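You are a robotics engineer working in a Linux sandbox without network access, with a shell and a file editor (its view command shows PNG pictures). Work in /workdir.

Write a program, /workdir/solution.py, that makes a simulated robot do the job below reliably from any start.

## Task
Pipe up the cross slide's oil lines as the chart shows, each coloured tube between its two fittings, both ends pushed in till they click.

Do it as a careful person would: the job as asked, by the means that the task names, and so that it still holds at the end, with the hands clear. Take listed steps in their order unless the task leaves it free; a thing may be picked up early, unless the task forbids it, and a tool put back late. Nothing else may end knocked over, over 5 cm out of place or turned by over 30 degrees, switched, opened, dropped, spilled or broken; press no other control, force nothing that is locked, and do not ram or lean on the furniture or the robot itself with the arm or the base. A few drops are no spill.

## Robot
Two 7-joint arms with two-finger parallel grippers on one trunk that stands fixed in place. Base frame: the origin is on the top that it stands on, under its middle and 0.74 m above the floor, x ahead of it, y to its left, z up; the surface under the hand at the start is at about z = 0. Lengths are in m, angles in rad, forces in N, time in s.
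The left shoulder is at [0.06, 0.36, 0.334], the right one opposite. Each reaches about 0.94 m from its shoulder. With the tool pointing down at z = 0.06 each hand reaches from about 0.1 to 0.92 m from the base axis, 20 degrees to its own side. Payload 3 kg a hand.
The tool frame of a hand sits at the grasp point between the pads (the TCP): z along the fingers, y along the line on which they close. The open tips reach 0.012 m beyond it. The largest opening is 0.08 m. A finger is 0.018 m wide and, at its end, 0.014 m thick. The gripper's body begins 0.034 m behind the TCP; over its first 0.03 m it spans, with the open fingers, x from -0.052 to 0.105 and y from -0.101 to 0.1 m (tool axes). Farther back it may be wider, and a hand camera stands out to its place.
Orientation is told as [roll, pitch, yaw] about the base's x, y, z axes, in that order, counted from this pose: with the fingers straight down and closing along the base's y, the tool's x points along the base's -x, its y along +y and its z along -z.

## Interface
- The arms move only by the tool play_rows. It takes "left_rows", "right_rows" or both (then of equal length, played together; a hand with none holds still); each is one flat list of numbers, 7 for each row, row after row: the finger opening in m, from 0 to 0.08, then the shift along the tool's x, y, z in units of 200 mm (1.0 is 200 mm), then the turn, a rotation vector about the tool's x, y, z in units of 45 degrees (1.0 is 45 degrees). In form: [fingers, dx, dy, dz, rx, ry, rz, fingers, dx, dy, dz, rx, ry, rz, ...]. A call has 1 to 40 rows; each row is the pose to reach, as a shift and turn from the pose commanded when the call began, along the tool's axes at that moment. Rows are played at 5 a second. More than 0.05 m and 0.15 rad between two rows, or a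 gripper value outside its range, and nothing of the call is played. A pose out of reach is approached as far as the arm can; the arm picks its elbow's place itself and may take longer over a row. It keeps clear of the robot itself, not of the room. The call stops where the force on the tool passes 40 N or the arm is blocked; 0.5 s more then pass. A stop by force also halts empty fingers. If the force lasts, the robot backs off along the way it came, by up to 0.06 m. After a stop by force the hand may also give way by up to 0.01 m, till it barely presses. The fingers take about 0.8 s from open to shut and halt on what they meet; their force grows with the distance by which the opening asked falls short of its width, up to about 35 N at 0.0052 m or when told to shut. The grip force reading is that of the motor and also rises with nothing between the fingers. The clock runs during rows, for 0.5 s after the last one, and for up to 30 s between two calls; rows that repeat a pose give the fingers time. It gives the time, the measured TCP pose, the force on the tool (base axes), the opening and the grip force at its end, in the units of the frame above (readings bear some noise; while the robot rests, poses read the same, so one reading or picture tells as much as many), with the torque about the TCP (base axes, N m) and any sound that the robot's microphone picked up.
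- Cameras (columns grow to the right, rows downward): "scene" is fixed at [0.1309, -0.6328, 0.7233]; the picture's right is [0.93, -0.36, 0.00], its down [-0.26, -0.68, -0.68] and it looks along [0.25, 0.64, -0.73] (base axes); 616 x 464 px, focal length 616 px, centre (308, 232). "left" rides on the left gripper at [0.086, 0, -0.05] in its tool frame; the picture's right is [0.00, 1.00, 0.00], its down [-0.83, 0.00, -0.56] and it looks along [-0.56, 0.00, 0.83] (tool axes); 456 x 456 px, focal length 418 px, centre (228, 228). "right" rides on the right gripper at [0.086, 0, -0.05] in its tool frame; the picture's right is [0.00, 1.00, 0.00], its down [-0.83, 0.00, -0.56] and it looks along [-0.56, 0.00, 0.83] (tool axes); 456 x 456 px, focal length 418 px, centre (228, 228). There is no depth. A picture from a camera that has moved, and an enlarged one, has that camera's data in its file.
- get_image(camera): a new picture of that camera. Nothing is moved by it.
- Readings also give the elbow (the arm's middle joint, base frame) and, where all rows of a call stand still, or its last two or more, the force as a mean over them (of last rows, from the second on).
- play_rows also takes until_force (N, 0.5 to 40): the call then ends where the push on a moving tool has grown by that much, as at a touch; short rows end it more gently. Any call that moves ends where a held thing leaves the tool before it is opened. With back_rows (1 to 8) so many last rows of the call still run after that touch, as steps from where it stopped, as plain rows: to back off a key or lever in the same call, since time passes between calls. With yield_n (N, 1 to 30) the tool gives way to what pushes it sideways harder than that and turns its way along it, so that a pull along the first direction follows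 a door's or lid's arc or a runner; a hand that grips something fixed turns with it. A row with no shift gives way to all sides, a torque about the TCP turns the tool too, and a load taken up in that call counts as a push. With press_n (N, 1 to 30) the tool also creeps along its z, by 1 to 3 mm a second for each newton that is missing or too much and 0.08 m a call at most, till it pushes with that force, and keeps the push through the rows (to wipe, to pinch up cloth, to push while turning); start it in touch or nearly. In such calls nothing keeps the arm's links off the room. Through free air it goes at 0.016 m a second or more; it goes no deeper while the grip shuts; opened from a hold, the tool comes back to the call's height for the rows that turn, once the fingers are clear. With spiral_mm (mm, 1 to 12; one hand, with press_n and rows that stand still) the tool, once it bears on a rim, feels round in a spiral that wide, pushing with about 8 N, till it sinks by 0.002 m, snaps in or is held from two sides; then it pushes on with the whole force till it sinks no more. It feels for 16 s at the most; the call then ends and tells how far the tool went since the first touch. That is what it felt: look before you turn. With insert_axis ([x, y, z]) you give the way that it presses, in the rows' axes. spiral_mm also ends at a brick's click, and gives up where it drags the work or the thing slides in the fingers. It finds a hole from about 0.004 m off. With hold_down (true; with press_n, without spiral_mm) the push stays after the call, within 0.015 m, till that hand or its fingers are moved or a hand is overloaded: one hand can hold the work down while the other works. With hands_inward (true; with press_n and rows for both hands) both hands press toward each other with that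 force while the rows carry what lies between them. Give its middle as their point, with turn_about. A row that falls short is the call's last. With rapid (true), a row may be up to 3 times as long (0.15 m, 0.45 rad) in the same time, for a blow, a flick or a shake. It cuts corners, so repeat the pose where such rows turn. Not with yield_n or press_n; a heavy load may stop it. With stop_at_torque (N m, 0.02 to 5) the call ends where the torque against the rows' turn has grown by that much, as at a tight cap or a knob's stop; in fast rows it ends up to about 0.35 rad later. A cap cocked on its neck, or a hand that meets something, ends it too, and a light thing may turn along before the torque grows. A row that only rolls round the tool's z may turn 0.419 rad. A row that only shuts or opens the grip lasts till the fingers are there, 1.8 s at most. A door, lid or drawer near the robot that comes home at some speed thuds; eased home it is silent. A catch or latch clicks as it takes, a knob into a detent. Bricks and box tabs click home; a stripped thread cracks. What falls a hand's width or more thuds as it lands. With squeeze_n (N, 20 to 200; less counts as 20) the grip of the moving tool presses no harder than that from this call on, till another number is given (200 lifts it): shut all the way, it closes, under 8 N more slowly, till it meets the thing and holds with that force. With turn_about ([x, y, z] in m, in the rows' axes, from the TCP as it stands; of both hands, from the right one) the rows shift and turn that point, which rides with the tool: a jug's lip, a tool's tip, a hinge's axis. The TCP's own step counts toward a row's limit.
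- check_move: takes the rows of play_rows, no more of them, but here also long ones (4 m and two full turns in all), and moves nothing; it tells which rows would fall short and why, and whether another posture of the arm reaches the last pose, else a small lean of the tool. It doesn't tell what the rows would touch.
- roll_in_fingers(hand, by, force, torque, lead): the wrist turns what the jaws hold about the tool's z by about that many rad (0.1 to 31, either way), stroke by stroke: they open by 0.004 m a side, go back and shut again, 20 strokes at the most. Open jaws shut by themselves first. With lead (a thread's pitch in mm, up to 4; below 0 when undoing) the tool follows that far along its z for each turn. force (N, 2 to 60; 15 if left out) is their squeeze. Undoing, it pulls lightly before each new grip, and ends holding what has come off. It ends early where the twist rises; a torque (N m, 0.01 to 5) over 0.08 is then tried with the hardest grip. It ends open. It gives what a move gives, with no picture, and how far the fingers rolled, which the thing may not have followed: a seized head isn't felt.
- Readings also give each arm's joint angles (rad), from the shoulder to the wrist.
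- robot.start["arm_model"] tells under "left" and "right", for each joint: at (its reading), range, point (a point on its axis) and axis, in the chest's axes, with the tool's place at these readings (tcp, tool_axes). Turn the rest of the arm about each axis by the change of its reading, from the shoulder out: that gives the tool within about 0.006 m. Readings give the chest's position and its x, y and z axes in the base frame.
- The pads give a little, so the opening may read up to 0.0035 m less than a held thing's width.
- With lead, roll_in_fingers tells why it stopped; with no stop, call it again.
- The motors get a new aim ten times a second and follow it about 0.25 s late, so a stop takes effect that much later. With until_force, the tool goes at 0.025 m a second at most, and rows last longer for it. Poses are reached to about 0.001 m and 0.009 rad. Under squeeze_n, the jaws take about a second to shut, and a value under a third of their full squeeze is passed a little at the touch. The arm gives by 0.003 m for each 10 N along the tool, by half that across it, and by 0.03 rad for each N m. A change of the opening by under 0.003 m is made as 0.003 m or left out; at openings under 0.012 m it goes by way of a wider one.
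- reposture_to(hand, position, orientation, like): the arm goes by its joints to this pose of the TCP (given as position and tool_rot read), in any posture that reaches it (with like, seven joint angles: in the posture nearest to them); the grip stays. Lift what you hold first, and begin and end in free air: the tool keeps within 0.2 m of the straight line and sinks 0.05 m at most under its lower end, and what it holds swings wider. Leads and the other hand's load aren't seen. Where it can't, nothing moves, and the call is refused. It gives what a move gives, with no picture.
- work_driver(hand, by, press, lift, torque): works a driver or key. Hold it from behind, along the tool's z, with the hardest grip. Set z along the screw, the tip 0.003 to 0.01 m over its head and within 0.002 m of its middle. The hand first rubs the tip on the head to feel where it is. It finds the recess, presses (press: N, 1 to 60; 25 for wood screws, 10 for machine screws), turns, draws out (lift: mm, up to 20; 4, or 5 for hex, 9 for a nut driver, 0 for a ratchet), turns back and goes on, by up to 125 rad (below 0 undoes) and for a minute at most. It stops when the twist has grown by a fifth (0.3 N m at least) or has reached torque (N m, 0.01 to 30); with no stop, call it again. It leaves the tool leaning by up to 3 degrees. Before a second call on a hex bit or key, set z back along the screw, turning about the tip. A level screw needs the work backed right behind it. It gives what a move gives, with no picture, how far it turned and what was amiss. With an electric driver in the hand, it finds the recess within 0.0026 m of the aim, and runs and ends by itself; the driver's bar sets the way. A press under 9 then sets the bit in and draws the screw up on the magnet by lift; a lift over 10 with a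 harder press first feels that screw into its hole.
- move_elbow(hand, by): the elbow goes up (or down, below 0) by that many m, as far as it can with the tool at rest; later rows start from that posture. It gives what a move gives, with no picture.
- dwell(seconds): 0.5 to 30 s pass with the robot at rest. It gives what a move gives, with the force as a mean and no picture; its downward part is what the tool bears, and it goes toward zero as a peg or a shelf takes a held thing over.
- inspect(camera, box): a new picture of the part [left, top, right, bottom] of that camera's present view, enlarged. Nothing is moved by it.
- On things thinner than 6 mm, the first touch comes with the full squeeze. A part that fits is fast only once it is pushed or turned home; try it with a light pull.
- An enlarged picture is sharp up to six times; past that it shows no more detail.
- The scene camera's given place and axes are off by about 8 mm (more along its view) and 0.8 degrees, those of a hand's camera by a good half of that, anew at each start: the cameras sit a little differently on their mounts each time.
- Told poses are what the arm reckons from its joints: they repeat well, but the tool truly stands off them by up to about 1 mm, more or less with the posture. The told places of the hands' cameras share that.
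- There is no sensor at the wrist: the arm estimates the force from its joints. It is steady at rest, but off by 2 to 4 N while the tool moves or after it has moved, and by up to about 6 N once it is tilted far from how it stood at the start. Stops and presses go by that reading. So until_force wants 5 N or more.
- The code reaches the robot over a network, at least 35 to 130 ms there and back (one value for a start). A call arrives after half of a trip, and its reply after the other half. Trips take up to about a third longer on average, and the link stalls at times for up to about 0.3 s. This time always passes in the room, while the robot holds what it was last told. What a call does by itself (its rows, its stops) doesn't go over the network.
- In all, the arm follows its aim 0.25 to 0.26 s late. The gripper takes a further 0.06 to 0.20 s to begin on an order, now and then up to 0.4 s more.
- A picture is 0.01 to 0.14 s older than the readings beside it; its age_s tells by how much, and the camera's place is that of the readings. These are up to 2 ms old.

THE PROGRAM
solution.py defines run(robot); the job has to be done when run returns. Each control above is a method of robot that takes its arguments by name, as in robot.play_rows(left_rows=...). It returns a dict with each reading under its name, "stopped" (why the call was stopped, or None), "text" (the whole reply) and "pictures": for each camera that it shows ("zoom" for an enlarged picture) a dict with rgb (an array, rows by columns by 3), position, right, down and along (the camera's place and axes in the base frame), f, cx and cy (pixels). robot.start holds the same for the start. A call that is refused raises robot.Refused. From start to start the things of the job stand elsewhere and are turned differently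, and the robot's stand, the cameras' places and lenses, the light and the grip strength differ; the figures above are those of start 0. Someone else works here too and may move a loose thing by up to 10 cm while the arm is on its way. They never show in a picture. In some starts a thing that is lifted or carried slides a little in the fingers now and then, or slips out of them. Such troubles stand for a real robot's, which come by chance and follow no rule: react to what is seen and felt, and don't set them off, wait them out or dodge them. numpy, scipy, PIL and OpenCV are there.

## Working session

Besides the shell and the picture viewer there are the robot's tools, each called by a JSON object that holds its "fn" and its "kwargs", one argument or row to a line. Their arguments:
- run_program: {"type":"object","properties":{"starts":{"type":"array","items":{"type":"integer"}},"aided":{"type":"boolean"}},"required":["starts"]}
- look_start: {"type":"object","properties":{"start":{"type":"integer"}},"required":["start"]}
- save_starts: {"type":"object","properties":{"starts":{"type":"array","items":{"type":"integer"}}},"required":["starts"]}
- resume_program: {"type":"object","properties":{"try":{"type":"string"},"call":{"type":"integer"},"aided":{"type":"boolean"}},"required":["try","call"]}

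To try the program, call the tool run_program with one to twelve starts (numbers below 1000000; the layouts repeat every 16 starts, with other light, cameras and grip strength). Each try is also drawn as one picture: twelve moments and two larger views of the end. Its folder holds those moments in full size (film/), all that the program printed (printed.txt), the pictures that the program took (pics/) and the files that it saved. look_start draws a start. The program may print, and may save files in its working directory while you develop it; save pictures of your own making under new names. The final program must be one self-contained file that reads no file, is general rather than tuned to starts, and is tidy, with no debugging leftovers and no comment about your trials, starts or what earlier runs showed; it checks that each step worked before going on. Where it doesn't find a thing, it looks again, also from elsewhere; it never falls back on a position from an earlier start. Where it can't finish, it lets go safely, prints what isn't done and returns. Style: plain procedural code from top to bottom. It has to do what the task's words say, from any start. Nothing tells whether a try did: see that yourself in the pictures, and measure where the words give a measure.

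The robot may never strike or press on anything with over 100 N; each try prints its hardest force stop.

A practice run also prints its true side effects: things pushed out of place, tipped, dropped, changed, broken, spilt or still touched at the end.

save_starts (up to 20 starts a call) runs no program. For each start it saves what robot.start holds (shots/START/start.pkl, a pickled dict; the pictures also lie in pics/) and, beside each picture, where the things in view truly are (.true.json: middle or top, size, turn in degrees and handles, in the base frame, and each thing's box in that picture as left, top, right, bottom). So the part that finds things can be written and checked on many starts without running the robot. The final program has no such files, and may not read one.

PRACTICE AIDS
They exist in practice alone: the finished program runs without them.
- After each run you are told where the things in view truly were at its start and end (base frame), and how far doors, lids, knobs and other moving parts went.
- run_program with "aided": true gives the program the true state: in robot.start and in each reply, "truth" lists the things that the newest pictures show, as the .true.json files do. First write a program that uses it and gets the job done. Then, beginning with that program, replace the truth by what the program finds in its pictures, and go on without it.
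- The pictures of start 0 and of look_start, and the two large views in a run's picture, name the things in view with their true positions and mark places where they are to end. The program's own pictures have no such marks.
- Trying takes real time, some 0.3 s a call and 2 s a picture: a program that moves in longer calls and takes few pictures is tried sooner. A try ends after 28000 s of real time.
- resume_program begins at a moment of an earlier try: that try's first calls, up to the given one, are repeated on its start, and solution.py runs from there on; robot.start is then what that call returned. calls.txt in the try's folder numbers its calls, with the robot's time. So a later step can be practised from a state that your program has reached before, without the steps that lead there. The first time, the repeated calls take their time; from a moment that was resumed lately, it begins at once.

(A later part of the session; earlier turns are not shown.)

```bash
cd /workdir; sed -n 420,860p solution.py
```

```text
    return clearance(HAND_POINTS @ axes_of(pose).T + pose[:3], but)


# ---------------------------------------------------------------- finding plugs
# A plug is a steel stem, a coloured hexagon and a brass cone. Its point is the middle of the
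# hexagon, its yaw that of a hand whose camera stands over the stem.

COLOURS = ('red', 'yellow', 'green', 'white', 'orange', 'black')
HUES = {'red': (-20, 11), 'orange': (14, 33), 'yellow': (37, 62), 'green': (95, 165), 'brass': (30, 62)}
AXIS_HEIGHT = 0.006


def ahead(yaw):
    return np.array([-np.cos(yaw), -np.sin(yaw), 0.0])


def tints(rgb, grey):
    """How much each pixel looks like each material, next to the grey of the bench."""
    rgb = (rgb / grey).astype(np.float32)
    hue, saturation, value = cv2.split(cv2.cvtColor(rgb, cv2.COLOR_RGB2HSV))
    hue = (hue + 60) % 360 - 60
    light, chroma = rgb.mean(2), saturation * value
    vivid, plain = ramp(saturation, 0.15, 0.5) * ramp(chroma, 0.1, 0.5), ramp(saturation, 0.45, 0.25)
    maps = {name: vivid * ramp(hue, low - 3, low + 1) * ramp(hue, high + 3, high - 1) for name, (low, high) in HUES.items()}
    maps['white'] = plain * ramp(light, 1.1, 1.8)
    maps['bright'] = np.max(list(maps.values()), 0)
    maps['black'] = ramp(chroma, 0.45, 0.2) * -2.2 * np.log(np.clip(light, 0.45, 1.6))
    maps['steel'] = plain * ramp(light, 0.9, 1.8)
    return maps


def contrast(tint, inner, outer):
    return np.clip(cv2.filter2D(tint, -1, inner / inner.sum() - outer / outer.sum()), 0, 1)


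def plug_score(maps, colour, along, side, soft):
    """At each pixel, how well both flanks of the hexagon, the cone and the stem stand out."""
    def stands_out(material, middle, half, radius, inner_part, outer_part):
        outside = np.maximum(np.abs(along - middle) - half, np.abs(side) - radius)
        inner = ramp(outside, soft, -soft)
        return contrast(maps[material], inner * inner_part, (ramp(outside, 3 + soft, 3 - soft) - inner) * outer_part)

    flanks = [stands_out(colour, 0, 11, 6.7, ramp(sign * side, 2.5, 3.5), ramp(sign * side, 2.5, 3.5)) for sign in (1, -1)]
    free = ramp(np.abs(along), 11, 12)
    cone = stands_out('brass', -15, 4, 7.75 + along / 4, 1, free * (ramp(np.abs(side), 2, 3) if colour == 'yellow' else 1))
    stem = stands_out('steel', 15.7, 4.7, 2.5, 1, free)
    return (flanks[0] * flanks[1] * np.minimum(*flanks) * cone * (0.12 + 0.88 * stem)) ** 0.2


def tube_score(maps, colour, along, side, soft):
    """At each pixel, how well a straight stretch of tube stands out from both its sides."""
    halves = [ramp(np.abs(along - middle), 9 + soft, 9 - soft) for middle in (-9, 9)]
    core, flanks = ramp(np.abs(side), 1.8 + soft, 1.8 - soft), [ramp(np.abs(side - middle), 2, 1) for middle in (-5.5, 5.5)]
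    score = np.sqrt(np.min([contrast(maps[colour], half * core, half * flank) for half in halves for flank in flanks], 0))
    if colour == 'black':  # the shadow of a bright thing is no tube
        strip = sum(halves) * ramp(np.abs(side), 12, 10)
        score *= ramp(cv2.filter2D(maps['bright'], -1, strip / strip.sum()), 0.05, 0.01)
    return score


def finds_in(picture, colour, score, centre, half, step, yaws):
    """The plugs, or stretches of tube, of a colour that lie on the bench round a place, the best first."""
    grid = level_grid(centre, half, step, AXIS_HEIGHT)
    rgb, pixels = colours_at(picture, grid), project(picture, grid)
    shown = ((pixels > 0) & (pixels < picture['rgb'].shape[0])).all(-1)
    if not shown.any():
        return []
    rgb[~shown] = grey = np.median(rgb[shown], 0)
    maps = tints(rgb, grey)
    bright = maps['bright'] > 0.3
    things = bright | (maps['black'] > 1.0)
    bulk = 0.15 * things + 0.85 * ndimage.binary_opening(things, np.ones((int(0.0065 / step),) * 2))
    stencil = level_grid((0, 0), round(0.026 / step) * step, step, 0.0) * 1000
    scores = np.array([score(maps, colour, stencil @ ahead(yaw), stencil @ ahead(yaw + np.pi / 2), 500 * step) for yaw in yaws])
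    best = scores.max(0) * ndimage.minimum_filter(shown, int(0.024 / step), mode='constant')
    finds = []
    for i, j in np.argwhere((best == ndimage.maximum_filter(best, int(0.025 / step))) & (best > 0.33)):
        if any(np.linalg.norm(find.point - grid[i, j]) < 0.01 for find in finds):
            continue
        near = np.linalg.norm(grid - grid[i, j], axis=2) < 0.09
        finds.append(SimpleNamespace(
            colour=colour, point=grid[i, j], yaw=yaws[scores[:, i, j].argmax()], score=float(best[i, j]), is_plug=score is plug_score,
            own=grid[near & (maps[colour] > 0.4)], things=grid[near & things],
            bulk=bulk[near & things] * step ** 2, bright=bright[near & things] * step ** 2))
    return sorted(finds, key=lambda find: -find.score)


def in_plain_view(picture, point):
    """Whether no part of the rig stands at this point or before it."""
    sight = (picture['eye'] - point) / (picture['eye'][2] - point[2])
    return clearance(point + np.arange(0, 0.13, 0.005)[:, None] * sight) > 0.002


# ---------------------------------------------------------------- the chart
# Each row names a source, shows a bar in the tube's colour and names the fitting that it goes to.
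# Places on the chart are counted in lengths of a bar, from the right end of a bar.

SOURCES = ('OUT', '1', '2', '3', '4', '5')
TARGETS = ('IN', 'WAY', 'GIB', 'NUT', 'STOP', 'SCREW')
ROW_PITCH = 0.282


def bars_in(picture):
    """The pixels at the left and right ends of the chart's vivid bars, from the top down."""
    maps = tints(picture['rgb'], np.median(picture['rgb'][130:330, 130:330], (0, 1)))
    bars = []
    for colour in ('red', 'yellow', 'green', 'orange'):
        solid = ndimage.binary_opening(maps[colour] > 0.4, np.ones((3, 15)))
        for outline in cv2.findContours(solid.astype(np.uint8), cv2.RETR_EXTERNAL, cv2.CHAIN_APPROX_NONE)[0]:
            box = cv2.minAreaRect(outline)
            if max(box[1]) > max(70, 9 * min(box[1])) and cv2.contourArea(outline) > 0.6 * np.prod(box[1]):
                corners = cv2.boxPoints(box)
                bars.append(corners[np.argsort(-corners[:, 0])].reshape(2, 2, 2).mean(1))
    return np.array(sorted(bars, key=lambda bar: -bar[0, 1]))


def glyphs(ink):
    """A word cut to its outline and brought to one size, and how wide it was for its height."""
    rows, columns = np.nonzero(ink > 0.5)
    word = ink[rows.min():rows.max() + 1, columns.min():columns.max() + 1].astype(np.float32)
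    shape = cv2.GaussianBlur(cv2.resize(word, (60, 20), interpolation=cv2.INTER_AREA), (0, 0), 1.3)
    return (shape - shape.mean()) / np.linalg.norm(shape - shape.mean()), word.shape[1] / word.shape[0]


def likeness(ink, word):
    if (ink > 0.5).sum() < 30:
        return 0.0
    printed = cv2.putText(np.zeros((90, 400), np.uint8), word, (10, 70), cv2.FONT_HERSHEY_SIMPLEX, 2, 1, 7)
    (seen, seen_width), (known, known_width) = glyphs(ink), glyphs(printed)
    return (seen * known).sum() - 0.5 * abs(np.log(seen_width / known_width))


def lines_in(picture, bars):
    """What the chart in this picture says: the two fittings of each colour; None if it is unclear."""
    pitch = ROW_PITCH * np.linalg.norm(bars[:, 0] - bars[:, 1], axis=1).mean()
    numbers = np.r_[0, np.cumsum(np.round(np.linalg.norm(np.diff(bars.mean(1), axis=0), axis=1) / pitch))]
    if numbers[-1] > 5 or len(set(numbers)) < len(numbers):
        return None
    places = np.array([(end, number * ROW_PITCH) for number in numbers for end in (-1.0, 0.0)])
    to_pixels = cv2.findHomography(places, bars.reshape(-1, 2))[0]

    def patch(row, left, right, top, bottom):
        grid = np.stack(np.meshgrid(np.arange(left, right, 0.005), row * ROW_PITCH + np.arange(top, bottom, 0.005)), -1)
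        pixels = cv2.perspectiveTransform(grid, to_pixels).astype(np.float32)
        return cv2.remap(picture['rgb'], pixels, None, cv2.INTER_LINEAR, borderMode=cv2.BORDER_REPLICATE)

    def bar_tints(row):
        maps = tints(patch(row, -0.9, -0.1, -0.015, 0.015), np.median(patch(row, -1.09, -1.03, -0.15, 0.03), (0, 1)))
        return [np.clip(np.median(maps[colour]), 0, 1) for colour in COLOURS]

    def word_ink(row):
        light = patch(row, 0.05, 1.04, -0.195, 0.045).mean(2)
        return ramp(light / np.percentile(light, 75), 0.8, 0.4)

    tables = {first: np.array([bar_tints(first + row) for row in range(6)]) for first in range(int(numbers[-1]) - 5, 1)}
    first = max(tables, key=lambda first: tables[first][linear_sum_assignment(-tables[first])].sum())
    colours = linear_sum_assignment(-tables[first])[1]
    matches = np.array([[likeness(word_ink(first + row), word) for word in TARGETS] for row in range(6)])
    rows, words = linear_sum_assignment(-matches)
    cell.chart_debug = (np.round(tables[first][rows, colours], 2), np.round(matches, 2), [word_ink(first + row) for row in range(6)])  #DBG
    if matches[rows, words].min() < 0.2:
        return None
    return {COLOURS[colour]: (source, TARGETS[word]) for colour, source, word in zip(colours, SOURCES, words)}


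def read_chart():
    """Bring the chart to the middle of a picture and read it; None if that fails from every place."""
    for distance, aside in ((0.42, -0.06), (0.46, -0.16), (0.46, 0.06), (0.50, -0.06)):
        for _ in range(3):
            hand = cell.busy or 'right'
            fly(hand, eased(hand, view_pose(placed((0.30, aside, 0.13), cell.rig), distance, 0.0, -0.3)))
            picture = shoot(hand)
            bars = bars_in(picture)
            keep('chart', pic=small(picture))  #DBG
            if len(bars) != 4:
                break
            off_middle = bars[:, 1, 0].mean() - 220
            if abs(off_middle) < 40:
                lines = lines_in(picture, bars)
                if lines:
                    return lines
                break
            aside += off_middle * distance / picture['f']
    return None


# ---------------------------------------------------------------- looking over the bench

SURVEY_ASIDES = (-0.42, -0.14, 0.14, 0.42)
BENCH_END = -0.6
PLAIN_SCORE = 0.45


def in_field(picture, points):
    """Whether a picture shows these points, clear of the open fingers."""
    column, row = np.moveaxis(project(picture, points), -1, 0)
    aside = np.abs(column - 228)
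    return (aside < 228) & (row > 0) & (row < np.where(aside < 130, 456, 345))


def note_clutter(picture, but):
    """Remember where anything lies on the bench but the tube of one colour."""
    grid = level_grid(picture['eye'], 0.24, 0.002, 0.003)
    rgb = colours_at(picture, grid)
    around = cv2.medianBlur(rgb.astype(np.uint8), 11)
    odd = ndimage.binary_opening(np.abs(rgb - around).max(2) > 0.3 * around.mean(2), np.ones((1, 2)))
    if but:
        odd &= ndimage.maximum_filter(tints(rgb, np.median(rgb, (0, 1)))[but], 9) < 0.4
    cell.clutter = np.r_[cell.clutter[~in_field(picture, cell.clutter)], grid[odd & in_field(picture, grid)]]


def look_down(x, y, yaw=0.0, colour=None):
    """A picture from straight above a place, taken by the nearer hand."""
    hand = cell.busy if cell.busy and abs(y) < 0.2 else HANDS[int(y < 0)]
    cell.opening[hand] = 0.08
    fly(hand, eased(hand, view_pose((np.clip(x, 0.2, cell.rig[0] + 0.15), y, 0), 0.45, yaw)))
    picture = shoot(hand)
    note_clutter(picture, colour)
    keep('look', pic=small(picture), colour=colour, clutter=cell.clutter)  #DBG
    return picture


def on_bench(picture, colour, score=plug_score):
    finds = finds_in(picture, colour, score, picture['eye'], 0.24, 0.00125, np.radians(np.arange(0, 360, 12)))
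    finds = [find for find in finds if in_field(picture, find.point) and in_plain_view(picture, find.point)]
    finds = [find for find in finds if in_rig_frame(find.point)[1] > BENCH_END]
    log('see', colour, score.__name__, [(np.round(p.point[:2], 3).tolist(), round(float(np.degrees(wrap(p.yaw)))), round(p.score, 2)) for p in finds[:4]])  #DBG
    return finds


def survey():
    """Where on the bench the best plug of each colour lies."""
    way = -1 if cell.busy == 'left' else 1
    pictures = [look_down(0.30, cell.rig[1] + way * aside) for aside in SURVEY_ASIDES]
    plugs = sorted((plug for picture in pictures for colour in COLOURS for plug in on_bench(picture, colour)), key=lambda plug: plug.score)
    return {colour: cell.rig[:3] for colour in COLOURS} | {plug.colour: plug.point for plug in plugs}


def seen_from(pose, point):
    """The pixel at which the camera of a hand in this pose shows a point, and the point's depth."""
    seen = (point - pose[:3]) @ axes_of(pose) - CAMERA_PLACE
    depth = seen @ CAMERA_AHEAD
    return 228 + 418 * np.array([seen[1], seen @ np.cross(CAMERA_AHEAD, [0, 1, 0])]) / depth, depth


def enlarged(hand, point, half):
    """A picture of what lies within `half` of a point."""
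    middle, depth = seen_from(cell.pose[hand], point)
    size = int(np.clip(418 * half / depth, 38, 228))
    column, row = np.clip(middle, size, 456 - size).astype(int).tolist()
    return shoot(hand, [column - size, row - size, column + size, row + size])


def hover(hand, point):
    """Bring the camera over a point on the bench, as low and as plumb as there is room for."""
    def merit(view):
        off_middle = np.abs(seen_from(view, point)[0] - 228).max()
        return min(hand_clearance(view), 0.03) - 0.0003 * max(off_middle - 130, 0)

    views = [eased(hand, view_pose(point, height, 0.0, tilt)) for tilt in (PLUMB, 0.3, 0.0) for height in (0.24, 0.30, 0.36, 0.42)]
    cell.opening[hand] = 0.08
    fly(hand, max(views, key=merit))


def study(hand, plug):
    """A plug's exact place from right above it, or None if it isn't there."""
    picture = enlarged(hand, plug.point, 0.05)
    yaws = plug.yaw + np.radians(np.arange(-30, 31, 2))
    plugs = finds_in(picture, plug.colour, plug_score, plug.point, 0.045, 0.0005, yaws)
    plugs = [near for near in plugs if near.score > PLAIN_SCORE and np.linalg.norm(near.point - plug.point) < 0.015]
    keep('study', pic=small(picture), plugs=[SimpleNamespace(point=p.point, yaw=p.yaw, score=p.score) for p in plugs], plug=plug)  #DBG
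    log('study', [(p.colour, np.round(p.point[:2], 4).tolist(), round(float(np.degrees(wrap(p.yaw)))), round(p.score, 2)) for p in plugs], [(t['centre'], (t['yaw'] + 90)) for t in cell.reply.get('truth', []) if t['name'] == plug.colour + ' tube end'])  #DBG
    return plugs[0] if plugs else None


# ---------------------------------------------------------------- picking up and laying down

# A grasp: how far before the hexagon's middle, the tilt, the turn from the plug's own yaw, the opening and a cost.
# A giving grasp leaves the other hand room to take the plug over. The rest serve to shift it:
# by its hexagon or, where that is hemmed in, by the tube behind it.
Grasp = namedtuple('Grasp', 'forward tilt turn opening cost')


def shifting_grasps(forward, opening, cost):
    return tuple(Grasp(forward, tilt, flip + skew, opening + 0.018 * abs(skew), cost + 0.5 * tilt + 0.15 * flip + 0.7 * abs(skew))
                 for tilt, flip, skew in product((0.0, 0.35, 0.7), (0.0, np.pi), (0.0, -0.35, 0.35, -0.7, 0.7)))


GIVING_GRASPS = (Grasp(0.0125, 0.0, 0.0, PICK_OPENING, 0.0), Grasp(0.0105, 0.25, 0.0, PICK_OPENING, 0.5))
PLUG_GRASPS = shifting_grasps(-0.002, PICK_OPENING, 1.4)
NECK_GRASPS = shifting_grasps(-0.036, 0.017, 2.6) + shifting_grasps(-0.055, 0.019, 3.0)
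TUBE_GRASPS = shifting_grasps(0.0, 0.02, 1.4)
Failure = namedtuple('Failure', 'point hand grasp blocked')
HANGING_LENGTH, HANGING_OFFSET = 0.30, 0.035


def front_in_taker(lean=0.0):
    """The place of the hexagon's front in the hand that has taken it over; a leaning hand keeps farther from the giver."""
    return np.array([0.0, 0.0, 0.022 + 0.006 * abs(lean)])


def grasp_pose(hand, find, grasp):
    point = find.point + grasp.forward * ahead(find.yaw)
    on_hexagon = find.is_plug and grasp.forward > -0.02
    point[2] = 0.0114 * np.cos(grasp.tilt) + 0.009 * np.sin(grasp.tilt) + (0.002 if on_hexagon else 0.0005)
    return pose_at(point, wrist_yaw(hand, point, find.yaw + grasp.turn), grasp.tilt)


def low_margin(hand, pose, rise=0.02):
    """The margin of reach at a pose and on the way down to it."""
    return min(reach_margin(hand, pose), reach_margin(hand, raised(pose, rise)))


def givers_for(fitting):
    """The hands whose partner can bring a plug to this fitting."""
    margins = {hand: low_margin(OTHER[hand], seating_pose(fitting, 0.0, 0.0), 0.04) for hand in HANDS}
    givers = [hand for hand in HANDS if margins[hand] >= min(0, max(margins.values()))]
    # The left hand should take the oiler's plug over, since only it can lay that tube out beside the rig.
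    return ['right'] if fitting == 'OUT' and 'right' in givers and not anchor_of(fitting) else givers


def hindrance(find, grasp):
    """What the picture shows against a grasp: things under the fingers, another tube between them, or none."""
    def offsets(points):
        gaps, yaw = points - find.point - grasp.forward * ahead(find.yaw), find.yaw + grasp.turn
        return np.abs(gaps @ ahead(yaw)), np.abs(gaps @ ahead(yaw + np.pi / 2))

    along, side = offsets(find.things)
    under = (along < 0.010) & (np.abs(side - grasp.opening / 2 - 0.007) < 0.007)
    caught = (along < 0.010) & (np.abs(side - 0.011) < 0.0025) & (grasp in GIVING_GRASPS)
    missed = grasp.forward < -0.02 and not (np.hypot(*offsets(find.own)) < 0.005).any()
    return min((find.bulk[under].sum() + find.bright[caught].sum()) / 2e-5, 3.5) + 5.0 * missed


def grasp_cost(find, hand, grasp, failures):
    """What speaks against a grasp, after these failures at the same place."""
    cost = grasp.cost + hindrance(find, grasp) - 2 * find.score
    for failure in failures:
        same_part = abs(failure.grasp.forward - grasp.forward) < 0.017
        cost += 0.4 + 0.7 * (failure.hand == hand) + (3.0 if failure.blocked else 0.5) * same_part
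        cost += 9.0 * (failure.hand == hand and failure.grasp == grasp)
    return cost


def choose_grasp(finds, fitting):
    """The cheapest find, hand and grasp for which there is room and reach, or None."""
    options, givers = [], givers_for(fitting)
    for find, hand in product(finds, HANDS):
        failures = [failure for failure in cell.failures if np.linalg.norm(find.point - failure.point) < 0.015]
        grasps = GIVING_GRASPS * (hand in givers) + PLUG_GRASPS + NECK_GRASPS if find.is_plug else TUBE_GRASPS
        for grasp in grasps * (len(failures) < (4 if find.is_plug and find.score > PLAIN_SCORE else 1)):
            margin = low_margin(hand, grasp_pose(hand, find, grasp))
            if margin > 0:
                options.append((grasp_cost(find, hand, grasp, failures) + 50 * max(0.015 - margin, 0), find, hand, grasp))
    for _, find, hand, grasp in sorted(options, key=lambda option: option[0]):
        pose, needed = grasp_pose(hand, find, grasp), 0.002 + (grasp.opening - PICK_OPENING) / 2
        if all(hand_clearance(near) > max(needed, 0.001) for near in (pose, eased(hand, raised(pose, 0.04)))):
            log('grasp', hand, np.round(grasp, 3), pose[:5], 'hind', hindrance(find, grasp), 'room', hand_clearance(pose), 'reach', low_margin(hand, pose))  #DBG
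            return find, hand, grasp
    return None


def holding(hand, grasp=GIVING_GRASPS[0]):
    """Whether the fingers are shut on a plug; with a shifting grasp, on any part of a tube."""
    return 0.010 < width(hand) < 0.0145 if grasp in GIVING_GRASPS else 0.0007 < width(hand) < 0.018


def let_go(hand):
    set_fingers(hand, PICK_OPENING)
    here = cell.pose[hand]
    move(hand, raised(here, 0.025), speed=0.1)
    travel(hand, eased(hand, raised(here, 0.14)), speed=0.15)


def pick(hand, find, grasp):
    """Take a find and lift it; give the place of the hexagon's front in the hand, or None."""
    cell.failures.append(Failure(find.point, hand, grasp, False))
    hover(hand, find.point)
    find = study(hand, find) if find.is_plug else find
    if find is None:
        return None
    here, pose = cell.pose[hand], grasp_pose(hand, find, grasp)
    low, near, over = raised(pose, 0.016), eased(hand, raised(pose, 0.04)), eased(hand, raised(pose, 0.11))
    height = max(here[2], over[2]) + 0.07 * (hand_clearance(near) < 0.06)
    cell.opening[hand] = grasp.opening
    if not travel(hand, pose_at((*here[:2], height), here[3]), eased(hand, pose_at((*over[:2], height), pose[3])), speed=0.18):
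        return None
    way = way_through(hand, [over, near]) + [low]
    if not reachable(hand, way + [pose]):
        return None
    if move(hand, *way, speed=0.12):
        move(hand, pose, speed=0.014, until_force=9)
    if np.linalg.norm(cell.pose[hand][:3] - pose[:3]) > 0.005:
        cell.failures[-1] = cell.failures[-1]._replace(blocked=True)
    else:
        shut(hand)
        front = (find.point + 0.011 * ahead(find.yaw) - cell.pose[hand][:3]) @ axes_of(cell.pose[hand])
        if holding(hand, grasp) and move(hand, low, near, over, speed=0.12) and holding(hand, grasp):
            cell.failures.clear()
            return front
        if cell.pose[hand][2] > low[2] and width(hand) > 0.0007:
            move(hand, low, speed=0.08)
    let_go(hand)
    return None


def laying_pose(hand, spot, grasp):
    """The pose that lays a plug on a spot; with no grasp, the plug stands on end in the fingers."""
    if grasp is None:
        return pose_at(spot.point + (0, 0, 0.008), wrist_yaw(hand, spot.point, spot.yaw + np.pi), -0.45, front_in_taker())
    aligned = grasp._replace(tilt=0.0, turn=np.pi * round(grasp.turn / np.pi))
    return raised(grasp_pose(hand, spot, aligned), 0.002 + 0.022 * np.sin(grasp.tilt))


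def hanging_pose(hand, spot, fitting):
    """The pose from which the far end of a hanging tube touches down just beyond a spot."""
    point = spot.point + 0.06 * ahead(spot.yaw) + (0, 0, HANGING_LENGTH)
    middle, most = wrist_middle(hand, point), 0.35 if fitting == 'OUT' else 1.0
    yaw = np.clip(np.clip(wrap(spot.yaw), -most, most), middle - 2.4, middle + 2.4)
    return pose_at(point - HANGING_OFFSET * ahead(yaw), yaw, lean_at(fitting))


def free_spot(origin, distances, turns, fitting, carrier, carrying, scatter, drawback):
    """A clear place round `origin` at which a plug is easy to pick up for this fitting.

    The carrier must reach the pose `carrying(spot)`, and the plug may land short or long by `scatter`.
    """
    clutter, givers, options = cKDTree(cell.clutter), givers_for(fitting), []
    spare = 0.03 + scatter
    for way, distance, turn in product(np.radians(np.arange(-180, 180, 8)), distances, turns):
        spot = SimpleNamespace(point=np.r_[origin[:2], AXIS_HEIGHT] + distance * ahead(way), yaw=way + turn, is_plug=True)
        lane = spot.point + np.arange(-0.06, spare + 0.011, 0.02)[:, None] * ahead(spot.yaw)
        x, y, _ = in_rig_frame(lane).T
        room = min(clearance(lane), 0.50 - np.abs(y).max(), 0.33 - x.max(), lane[:, 0].min() - 0.06, spare)
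        reach, giver = max((low_margin(hand, grasp_pose(hand, spot, GIVING_GRASPS[0])), hand) for hand in givers)
        merit = min(clutter.query(lane)[0].min(), 0.05) + room + 5 * min(room, 0) + min(reach, spare) + 3 * min(reach, 0.005)
        merit += 5 * min(low_margin(carrier, carrying(spot)), 0.005) - 0.1 * abs(distance - distances[0]) - 0.015 * abs(turn)
        merit -= drawback(spot) + 0.06 * sum(np.linalg.norm(spot.point - tried) < 0.07 for tried in cell.tried_spots[fitting])
        spot.why = np.round([reach, low_margin(carrier, carrying(spot)), clutter.query(lane)[0].min(), room, distance, turn, drawback(spot)], 3).tolist()  #DBG
        options.append((merit, grasp_pose(giver, spot, GIVING_GRASPS[0]), spot))
```

```bash
cd /workdir; sed -n 860,1299p solution.py
```

```text
    def with_room_for_hands(option):
        merit, pose, spot = option
        landings = [hand_clearance(pose + np.r_[by * ahead(spot.yaw), 0, 0, 0]) for by in (-scatter, 0, scatter)]
        return merit + 2 * np.minimum(landings, 0.03).mean() + 3 * min(hand_clearance(carrying(spot)), 0.01)

    spot = max(sorted(options, key=lambda option: -option[0])[:40], key=with_room_for_hands)[2]
    cell.tried_spots[fitting].append(spot.point)
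    log('spot', spot.point[:2], round(float(np.degrees(wrap(spot.yaw)))), spot.why)  #DBG
    return spot


def length_on_rig(start, end):
    """How much of a straight tube between two places would lie among the fittings."""
    x, y, _ = in_rig_frame(np.linspace(start, end, 30)).T
    return np.linalg.norm((end - start)[:2]) * np.mean((x > -0.03) & (x < 0.21) & (np.abs(y) < 0.17))


def put_down(hand, grasp, origin, distances, fitting):
    """Lay what the hand holds on a free spot round `origin`; give that place."""
    spot = free_spot(origin, distances, (0.0, -0.6, 0.6), fitting, hand, lambda spot: laying_pose(hand, spot, grasp), 0.0,
                     lambda spot: (0.05 if anchor_of(fitting) else 0.3) * length_on_rig(origin, spot.point))
    here, pose = cell.pose[hand], laying_pose(hand, spot, grasp)
    while hand_clearance(pose) < 0.005 and pose[2] < 0.1:
        pose = raised(pose, 0.005)
    upright = [pose_at((*end[:2], max(here[2], 0.16)), end[3]) for end in (here, pose)]
    if travel(hand, *upright, eased(hand, raised(pose, 0.04)), speed=0.15) and move(hand, raised(pose, 0.015), speed=0.08):
        move(hand, pose, speed=0.02, until_force=7)
    let_go(hand)
    snap('put')  #DBG
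    return spot.point


def lay_out(hand, fitting):
    """With the tube hanging from an upright plug, trail its far end onto the bench; give that place and the hand's yaw."""
    def hanging(spot):
        return hanging_pose(hand, spot, fitting)

    def twist_and_crossing(spot):
        return 0.08 * max(abs(wrap(spot.yaw - hanging(spot)[3])) - 1.3, 0) + 0.15 * length_on_rig(top, spot.point)

    top, here = fitting_top(fitting), cell.pose[hand]
    spot = free_spot(top, (0.25,), (0.0,), cell.partner[fitting], hand, hanging, 0.04, twist_and_crossing)
    start = hanging(spot)
    if here[2] < 0.4:
        travel(hand, eased(hand, raised(here, 0.45 - here[2])), speed=0.1)
    travel(hand, eased(hand, raised(start, 0.1)), eased(hand, raised(start, 0.03)), speed=0.15)
    snap('hang')  #DBG
    touched = start - np.r_[0.06 * ahead(spot.yaw), 0, 0, 0]
    travel(hand, start, raised(touched, -0.05), eased(hand, seating_pose(fitting, start[3], 0.09)), speed=0.1)
    snap('laid')  #DBG
    return spot.point, start[3]


# ---------------------------------------------------------------- from hand to hand
# A plug that was picked off the bench lies across the fingers. The other hand takes it from behind,
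# with its fingers crosswise to the first one's, so that the two grips line it up in both directions.

GIVING_TILT, TAKING_ROLL = np.radians(-47), np.radians(50)


def hand_over(giver, front, place, lean):
    """Pass the plug to the other hand, which leans so on it; tell whether that hand holds it."""
    taker, side = OTHER[giver], SIDE[giver]

    def giving(back=0.0):
        return pose_at(place, -side * np.pi / 2, GIVING_TILT, front + (-0.4 * back, 0, back))

    def taking(aside=0.0, back=0.0):
        return pose_at(place, 0.0, lean, front_in_taker(lean) + (aside, 0, back), side * TAKING_ROLL)

    here, level = cell.pose[giver], place[2] + 0.03
    lifted = pose_at((*here[:2], max(level - 0.06, here[2])), here[3])
    if not (travel(giver, lifted, pose_at((*place[:2], level), giving()[3]), giving(), speed=0.2) and holding(giver)):
        return False
    cell.opening[taker] = 0.04
    near = travel(taker, raised(taking(0.05, 0.16), 0.05), taking(0.05, 0.06)) and move(taker, taking(0.05), taking(), speed=0.07)
    keep('fromQ', pic=small(shoot(taker, [108, 170, 348, 410])))  #DBG
    if near:
        set_fingers(taker, 0.0)
    if not (near and 0.010 < width(taker) < 0.016):
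        set_fingers(taker, 0.04)
        move(taker, taking(0.05), taking(0.05, 0.10), speed=0.1)
        park(taker)
        return False
    set_fingers(giver, PICK_OPENING)
    move(giver, giving(0.08), speed=0.12)
    park(giver)
    cell.busy = taker
    return holding(taker)


# ---------------------------------------------------------------- pushing in

STEM_LENGTH = 0.010
OILER_LEAN = np.radians(-20)


def fitting_top(name):
    return placed(FITTINGS[name], cell.rig)


def anchor_of(fitting):
    """The fitting that holds the other end of this fitting's tube, or None while that end is loose."""
    return cell.partner[fitting] if cell.partner[fitting] in cell.seated else None


def lean_at(fitting):
    return OILER_LEAN if fitting == 'OUT' else 0.0


def seating_pose(fitting, yaw, height):
    """The pose that holds a plug upright with its tip so high over a fitting."""
    lean = lean_at(fitting)
    return pose_at(fitting_top(fitting) + (0, 0, height + STEM_LENGTH), yaw, lean, front_in_taker(lean))


def bear_down(hand):
    down = axes_of(cell.pose[hand]).T @ (0, 0, -1)
    note(cell.robot.play_rows(**{hand + '_rows': [0.0] * 35}, press_n=22, spiral_mm=4, insert_axis=down.tolist()))
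    cell.calls += 1  #DBG


def press(hand, fitting, yaw):
    """From just over a fitting, push the held plug in; tell whether it clicked."""
    move(hand, seating_pose(fitting, yaw, -0.004), speed=0.012, until_force=6)
    heard = cell.reply['text']
    touch = (cell.pose[hand] - seating_pose(fitting, yaw, 0))[2]  #DBG
    bear_down(hand)
    log('PRESS', fitting, round(touch * 1000, 1), [l.replace('tool went since the first touch', '')[:60] for l in cell.reply['text'].split('\n') if not l.startswith(('left_', 'right_', 'chest', 't:', 'truth')) and 'allow' not in l and 'it sank and' not in l], np.round((cell.pose[hand] - seating_pose(fitting, yaw, -0.01))[:3] * 1000, 1), width(hand))  #DBG
    return 'heard: snap' in heard + cell.reply['text']


def release(hand, fitting):
    """Let a seated plug go. The fingers spread as they rise, so that its tube slides off them."""
    set_fingers(hand, PICK_OPENING)
    here = cell.pose[hand]
    move(hand, raised(here, 0.02), speed=0.1)
    spread = fitting_top(fitting) + (0, 0, 0.02) + np.outer((-0.05, -0.035, 0.035, 0.05), axes_of(here)[:, 1])
    set_fingers(hand, 0.07 if clearance(spread, fitting) > 0.008 else 0.04)
    move(hand, raised(here, 0.08), speed=0.05)
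    travel(hand, eased(hand, raised(here, 0.16)), speed=0.12)


def sweep(hand, fitting, yaw, radius):
    """Circle outward with the plug's tip, to shove aside a tube that lies across the fitting."""
    middle = seating_pose(fitting, yaw, 0.002)
    circle = []
    for angle in np.arange(0, 4 * np.pi, np.pi / 6):
        pose = middle + np.r_[radius * min(angle / (2 * np.pi), 1) * ahead(angle), 0, 0, 0]
        while hand_clearance(pose, fitting) < 0.002 and np.linalg.norm(pose - middle) > 0.002:
            pose = middle + 0.8 * (pose - middle)
        circle.append(pose)
    move(hand, middle, *circle, raised(middle, 0.004), speed=0.05)


def push_in(hand, fitting, yaw):
    """Bring the held plug to a fitting and seat it; tell whether it clicked."""
    over = eased(hand, seating_pose(fitting, yaw, 0.10))
    if not (travel(hand, over, speed=0.15) and move(hand, seating_pose(fitting, yaw, 0.04), seating_pose(fitting, yaw, 0.007), speed=0.08)):
        return False
    for radius in (0.02, 0.03, 0.024) if fitting in cell.covered else (0.0, 0.018, 0.028):
        if radius:
            sweep(hand, fitting, yaw, radius)
        if not holding(hand):
            break
        keep('hover', pic=small(shoot(hand, [128, 240, 328, 440])), pose=cell.pose[hand], fitting=fitting)  #DBG
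        if press(hand, fitting, yaw):
            release(hand, fitting)
            snap('seated')  #DBG
            return True
        keep('failed', pic=small(shoot(hand, [128, 240, 328, 440])), pose=cell.pose[hand], fitting=fitting)  #DBG
        height = (cell.pose[hand] - seating_pose(fitting, yaw, 0.0))[2]
        move(hand, raised(cell.pose[hand], 0.006 - height), speed=0.04)
        if height < -STEM_LENGTH - 0.003:  # the plug has slid up in the fingers
            break
    move(hand, raised(cell.pose[hand], 0.03), over, speed=0.1)
    return False


def regrip(fitting):
    """Take hold of a seated plug, each time from another side; tell whether its hand holds it."""
    seat = cell.seated[fitting]
    grips = [seating_pose(fitting, seat.yaw + turn, seat.lift - STEM_LENGTH) for turn in (0.0, 0.6, -0.6, 1.1, -1.1)]
    grips = grips[:1] + [grip for grip in grips[1:] if hand_clearance(grip, fitting) > 0.003 and low_margin(seat.hand, grip) > 0]
    hand, grip = seat.hand, grips[seat.misses % len(grips)]
    cell.opening[hand] = PICK_OPENING
    if fly(hand, eased(hand, raised(grip, 0.14))) and move(hand, raised(grip, 0.04), speed=0.08):
        move(hand, grip, speed=0.02, until_force=12)
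    if distance_to(hand, grip) < 0.006:
        rows = [value for opening in (0.022, 0.018, 0.015, 0.012, 0.0, 0.0) for value in (opening, 0, 0, 0, 0, 0, 0)]
        note(cell.robot.play_rows(**{hand + '_rows': rows}, yield_n=3, squeeze_n=20))
        cell.calls += 1; log('REGRIP', fitting, width(hand), cell.reply[hand + '_gripper_force'], cell.reply[hand + '_ft_force'], cell.reply['stopped'], np.round((cell.pose[hand] - grip) * 1000))  #DBG
        square = not cell.reply['stopped'] and distance_to(hand, grip) < 0.005
        set_fingers(hand, 0.0 if square and holding(hand) else PICK_OPENING, squeeze_n=200)
        if holding(hand):
            return True
    seat.misses += 1
    release(hand, fitting)
    return False


def insert(hand, colour, fitting):
    """Seat the plug that a hand holds upright; lay it down again if it won't go in."""
    yaw = 0.0
    if anchor_of(fitting) is None and holding(hand):
        cell.places[colour], yaw = lay_out(hand, fitting)
    if holding(hand) and push_in(hand, fitting, yaw):
        cell.seated[fitting] = SimpleNamespace(colour=colour, hand=hand, yaw=yaw, lift=0.0, misses=0, pushed_again=False)
    else:
        set_aside(hand, None, colour, fitting)


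def set_aside(hand, grasp, colour, fitting):
    """Lay down what is left in a hand, within the length of its tube."""
    if width(hand) < 0.0007:
        let_go(hand)
    elif anchor_of(fitting):
        cell.places[colour] = put_down(hand, grasp, fitting_top(anchor_of(fitting)), (0.22, 0.18, 0.25), fitting)
    else:
        cell.places[colour] = put_down(hand, grasp, cell.places[colour], (0.12, 0.16, 0.08), fitting)


def refit(fitting):
    """Draw a seated plug and put it in anew, which also lays its tube out afresh if the other end is loose."""
    seat, popped = cell.seated[fitting], cell.popped
    if not regrip(fitting):
        return
    move(seat.hand, raised(cell.pose[seat.hand], 0.025), speed=0.03)
    if holding(seat.hand):
        del cell.seated[fitting]
        cell.popped = popped
        insert(seat.hand, seat.colour, fitting)
    else:
        seat.misses += 1
        let_go(seat.hand)


def push_home(fitting):
    """Push a plug home that stands too high. If that has not helped, a tube lies under it, and it is fitted anew."""
    seat = cell.seated[fitting]
    print('home' + fitting, end=' '); log('=====', seat.colour, 'HOME', fitting)  #DBG
    if seat.pushed_again:
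        cell.covered.add(fitting)
        refit(fitting)
    elif regrip(fitting):
        bear_down(seat.hand)
        release(seat.hand, fitting)
        seat.pushed_again = True


# ---------------------------------------------------------------- checking the seats
# A plug's outline is fitted to enlarged pictures from several sides, each lined up by the outline of the fitting.

CHECK_VIEWS = (('left', -0.9, -0.2), ('left', -0.3, -0.05), ('right', 0.3, -0.05), ('right', 0.9, -0.2))


def hexagon_edges(radius, low, high, spin):
    """Short pieces of the edges of an upright hexagon, as pairs of ends."""
    corners = np.array([radius * ahead(spin + turn) for turn in np.radians(np.arange(0, 361, 60))])
    foot, head = corners + (0, 0, low), corners + (0, 0, high)
    edges = ((foot[:-1], foot[1:]), (head[:-1], head[1:]), (foot[1:], head[1:]))
    lines = np.concatenate([np.linspace(start, end, 5, axis=1) for start, end in edges])
    return np.stack([lines[:, :-1], lines[:, 1:]], 2).reshape(-1, 2, 3)


def with_slopes(picture, point):
    """The picture, with the change of its colours for each millimetre at a point."""
    per_mm = np.float32(0.001 * picture['f'] / np.linalg.norm(picture['eye'] - point))
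    soft = cv2.GaussianBlur(np.log(picture['rgb'] + 20), (0, 0), 0.25 * float(per_mm))
    return dict(picture, slopes=[per_mm * np.gradient(soft, axis=axis) for axis in (1, 0)])


def outline_fit(picture, top, edges, shifts, leans):
    """How well the near edges of a solid on a fitting show, for each of some shifts and leans."""
    middles, sight = edges.mean(1), (picture['eye'] - top)[:2]
    near = middles[:, :2] @ sight > -0.35 * np.linalg.norm(sight) * np.linalg.norm(middles[:, :2], axis=1)
    along = np.diff(project(picture, top + edges[near]), axis=1)[:, 0]
    along /= np.linalg.norm(along, axis=1, keepdims=True)
    points = top + middles[near] + shifts[:, None] + leans[:, None] * (middles[near, 2:] + 0.004)
    pixels = (project(picture, points) - 0.5).astype(np.float32)
    right, down = (cv2.remap(slope, pixels, None, cv2.INTER_LINEAR) for slope in picture['slopes'])
    across = np.linalg.norm(right * along[:, 1:] - down * along[:, :1], axis=2)
    askew = np.linalg.norm(right * along[:, :1] + down * along[:, 1:], axis=2)
    return ((across - askew) / (across + askew + 0.25)).mean(1)


def seat_state(pictures, top):
    """How plainly a plug shows in a fitting, and how far it stands out of it."""
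    slips, leans = (level_grid((0, 0), half, step, 0.0).reshape(-1, 3) for half, step in ((0.0026, 0.0002), (0.12, 0.024)))
    lifts, leans = map(np.array, zip(*product(np.arange(-0.001, 0.0081, 0.0005)[:, None] * (0, 0, 1), leans)))
    fitting = hexagon_edges(0.0085, -0.0087, 0.0, cell.rig[3] + np.pi / 6)
    plugs = [hexagon_edges(0.0068, 0.0009, 0.0219, spin) for spin in np.radians(np.arange(0, 60, 7.5))]
    fits, weights = [], []
    for picture in pictures:
        picture = with_slopes(picture, top)
        lined_up = outline_fit(picture, top, fitting, slips, 0 * slips)
        fits.append([outline_fit(picture, top + slips[lined_up.argmax()], plug, lifts, leans) for plug in plugs])
        weights.append(max(lined_up.max(), 0.01) ** 2)
    fit = np.average(fits, 0, weights).max(0)
    return fit.max(), lifts[fit.argmax(), 2]


def check_seats():
    """Look at the seated plugs; forget those that are out, and give the fittings where one stands too high."""
    pictures = {name: [] for name in cell.seated}
    for hand, yaw, tilt in CHECK_VIEWS[::-1 if cell.busy == 'right' else 1]:
        cell.opening[hand] = 0.08
        fly(hand, eased(hand, view_pose(placed((0.07, 0, 0.05), cell.rig), 0.35, yaw, tilt)))
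        keep('whole', pic=small(shoot(hand)), truth=cell.reply.get('truth'))  #DBG
        for name in pictures:
            pictures[name].append(enlarged(hand, fitting_top(name) + (0, 0, 0.01), 0.03))
    keep('check', pics={n: [small(p) for p in v] for n, v in pictures.items()}, seated={n: s.colour for n, s in cell.seated.items()}, rig=cell.rig, truth=cell.reply.get('truth'))  #DBG
    states = {name: seat_state(views, fitting_top(name)) for name, views in pictures.items()}
    log('CHECK', ' '.join(f'{n}:{s[0]:.2f}/{s[1] * 1000:.1f}' for n, s in states.items()))  #DBG
    print('check', *[f'{n}:{s[0]:.2f}/{s[1] * 1000:.1f}' for n, s in states.items() if s[0] < 0.3 or s[1] > 0.0012], end='; ')  #DBG
    for name, (plainness, lift) in states.items():
        cell.seated[name].lift = lift
        if plainness < 0.19:
            del cell.seated[name]
    cell.popped = False
    return [name for name, seat in cell.seated.items() if seat.lift > 0.0012]


# ---------------------------------------------------------------- the job

PATIENCE = 3200


def find_grasp(colour, fitting):
    """A way to take a loose plug, looked for where it should be and then from all round; or else to take the tube."""
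    place, anchor = cell.places[colour], anchor_of(fitting)
    around = fitting_top(anchor)[1] + np.array([-0.2, 0, 0.2]) if anchor else cell.rig[1] + SURVEY_ASIDES
    views = [(x, y, yaw) for x, yaw in ((0.28, 0.0), (0.42, 0.5)) for y in sorted(around, key=lambda y: abs(y - place[1]))]
    doubtful = []
    for count, (x, y, yaw) in enumerate([(*place[:2], 0.0), *views[:3 if anchor else None]]):
        picture = look_down(x, y, yaw, colour)
        plugs = [plug for plug in on_bench(picture, colour) if not anchor or np.linalg.norm(plug.point - fitting_top(anchor)) < 0.36]
        plugs = plugs[:1 if anchor else 2]
        choice = choose_grasp([plug for plug in plugs if plug.score > PLAIN_SCORE], fitting)
        if not choice:
            doubtful += plugs if anchor else plugs + [find for find in on_bench(picture, colour, tube_score) if find.score > 0.6][:12]
            choice = choose_grasp(doubtful, fitting) if count >= len(around) else None
        if choice:
            return choice
    return None


def passing_place(anchor):
    """Where to change hands: high enough for a free tube to hang, or just behind the end that is seated."""
    if anchor is None:
        return np.array([cell.rig[0] - 0.03, 0.0, 0.48])
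    x, y, z = fitting_top(anchor)
    y = np.clip(y, -0.08, 0.22)
    return np.array([max(x + 0.05, 0.37 + 0.4 * max(y - 0.1, 0)), y, z + 0.18])


def fit_end(colour, fitting):
    """One try at bringing a loose end of a tube into a fitting; tell whether there was anything to try."""
    choice, anchor = find_grasp(colour, fitting), anchor_of(fitting)
    if choice is None:
        cell.failures.clear()
        if anchor:
            refit(anchor)
        return anchor is not None
    find, giver, grasp = choice
    cell.places[colour] = find.point
    front = pick(giver, find, grasp)
    if front is None:
        return True
    if grasp in GIVING_GRASPS and hand_over(giver, front, passing_place(anchor), lean_at(fitting)):
        insert(OTHER[giver], colour, fitting)
    elif grasp in GIVING_GRASPS or anchor:
        set_aside(cell.busy, grasp if cell.busy == giver else None, colour, fitting)
    else:
        cell.places[colour] = put_down(giver, grasp, find.point, (0.22, 0.18, 0.25) if find.is_plug else (0.28, 0.22, 0.34), fitting)
    return True


def connect(colour, ends):
    """Seat both ends of a tube, the one at the oiler or else the one at the manifold first."""
    for _ in range(14):
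        empty = [name for name in ends if name not in cell.seated]
        if not empty or cell.reply['t'] > PATIENCE:
            break
        cell.colour = colour; log('=====', colour, empty[0])  #DBG
        if not fit_end(colour, empty[0]):
            print(colour[0] + '??', end=' ')  #DBG
            break
        print(colour[0] + empty[0] + '-+'[empty[0] in cell.seated] + str(round(cell.reply['t'])) + 'pop' * cell.popped, end=' ')  #DBG
        if cell.popped:
            check_seats()


def pipe_up():
    """Do the job; give what is left undone, in words."""
    for hand in HANDS:
        park(hand)
    if not (find_rig() or find_rig()):
        return 'no tube is fitted, since the fittings were not found'
    lines = read_chart()
    if lines is None:
        return 'no tube is fitted, since the chart could not be read'
    if lines != {'red': ('OUT', 'IN'), 'yellow': ('1', 'WAY'), 'green': ('2', 'GIB'), 'white': ('3', 'NUT'), 'orange': ('4', 'STOP'), 'black': ('5', 'SCREW')}: print('CHART', lines)  #DBG
    cell.partner = {near: far for ends in lines.values() for near, far in (ends, ends[::-1])}
    cell.places = survey()
    nearest_first = sorted(lines, key=lambda colour: abs(cell.places[colour][1] - cell.rig[1]))
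    too_high = []
    for _ in range(6):
        for fitting in too_high:
            push_home(fitting)
        for colour in nearest_first:
            connect(colour, lines[colour])
        too_high = check_seats()
        undone = [f'the {colour} tube is not home in {name}' for colour, ends in lines.items() for name in ends
                  if name in too_high or name not in cell.seated]
        if not undone: break  #DBG
        if cell.reply['t'] > PATIENCE + 100: break  #DBG
        if not undone:
            break
    return ', '.join(undone)


def stand_clear():
    """Let down whatever is still held, and park both hands."""
    for hand in sorted(HANDS, key=lambda hand: hand != cell.busy):
        if cell.opening[hand] == 0:
            move(hand, raised(cell.pose[hand], min(0.08 - cell.pose[hand][2], 0)), speed=0.025, until_force=6)
            let_go(hand)
        park(hand)


def run(robot):
    begin(robot)
    try:
        undone = pipe_up()
    except robot.Refused as refusal:
        undone = f'the lines at {[name for name in FITTINGS if name not in cell.seated]}, since a call was refused: {refusal}'
    stand_clear()
    print(f'Not done: {undone}.' if undone else 'All six lines are piped up.')
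```

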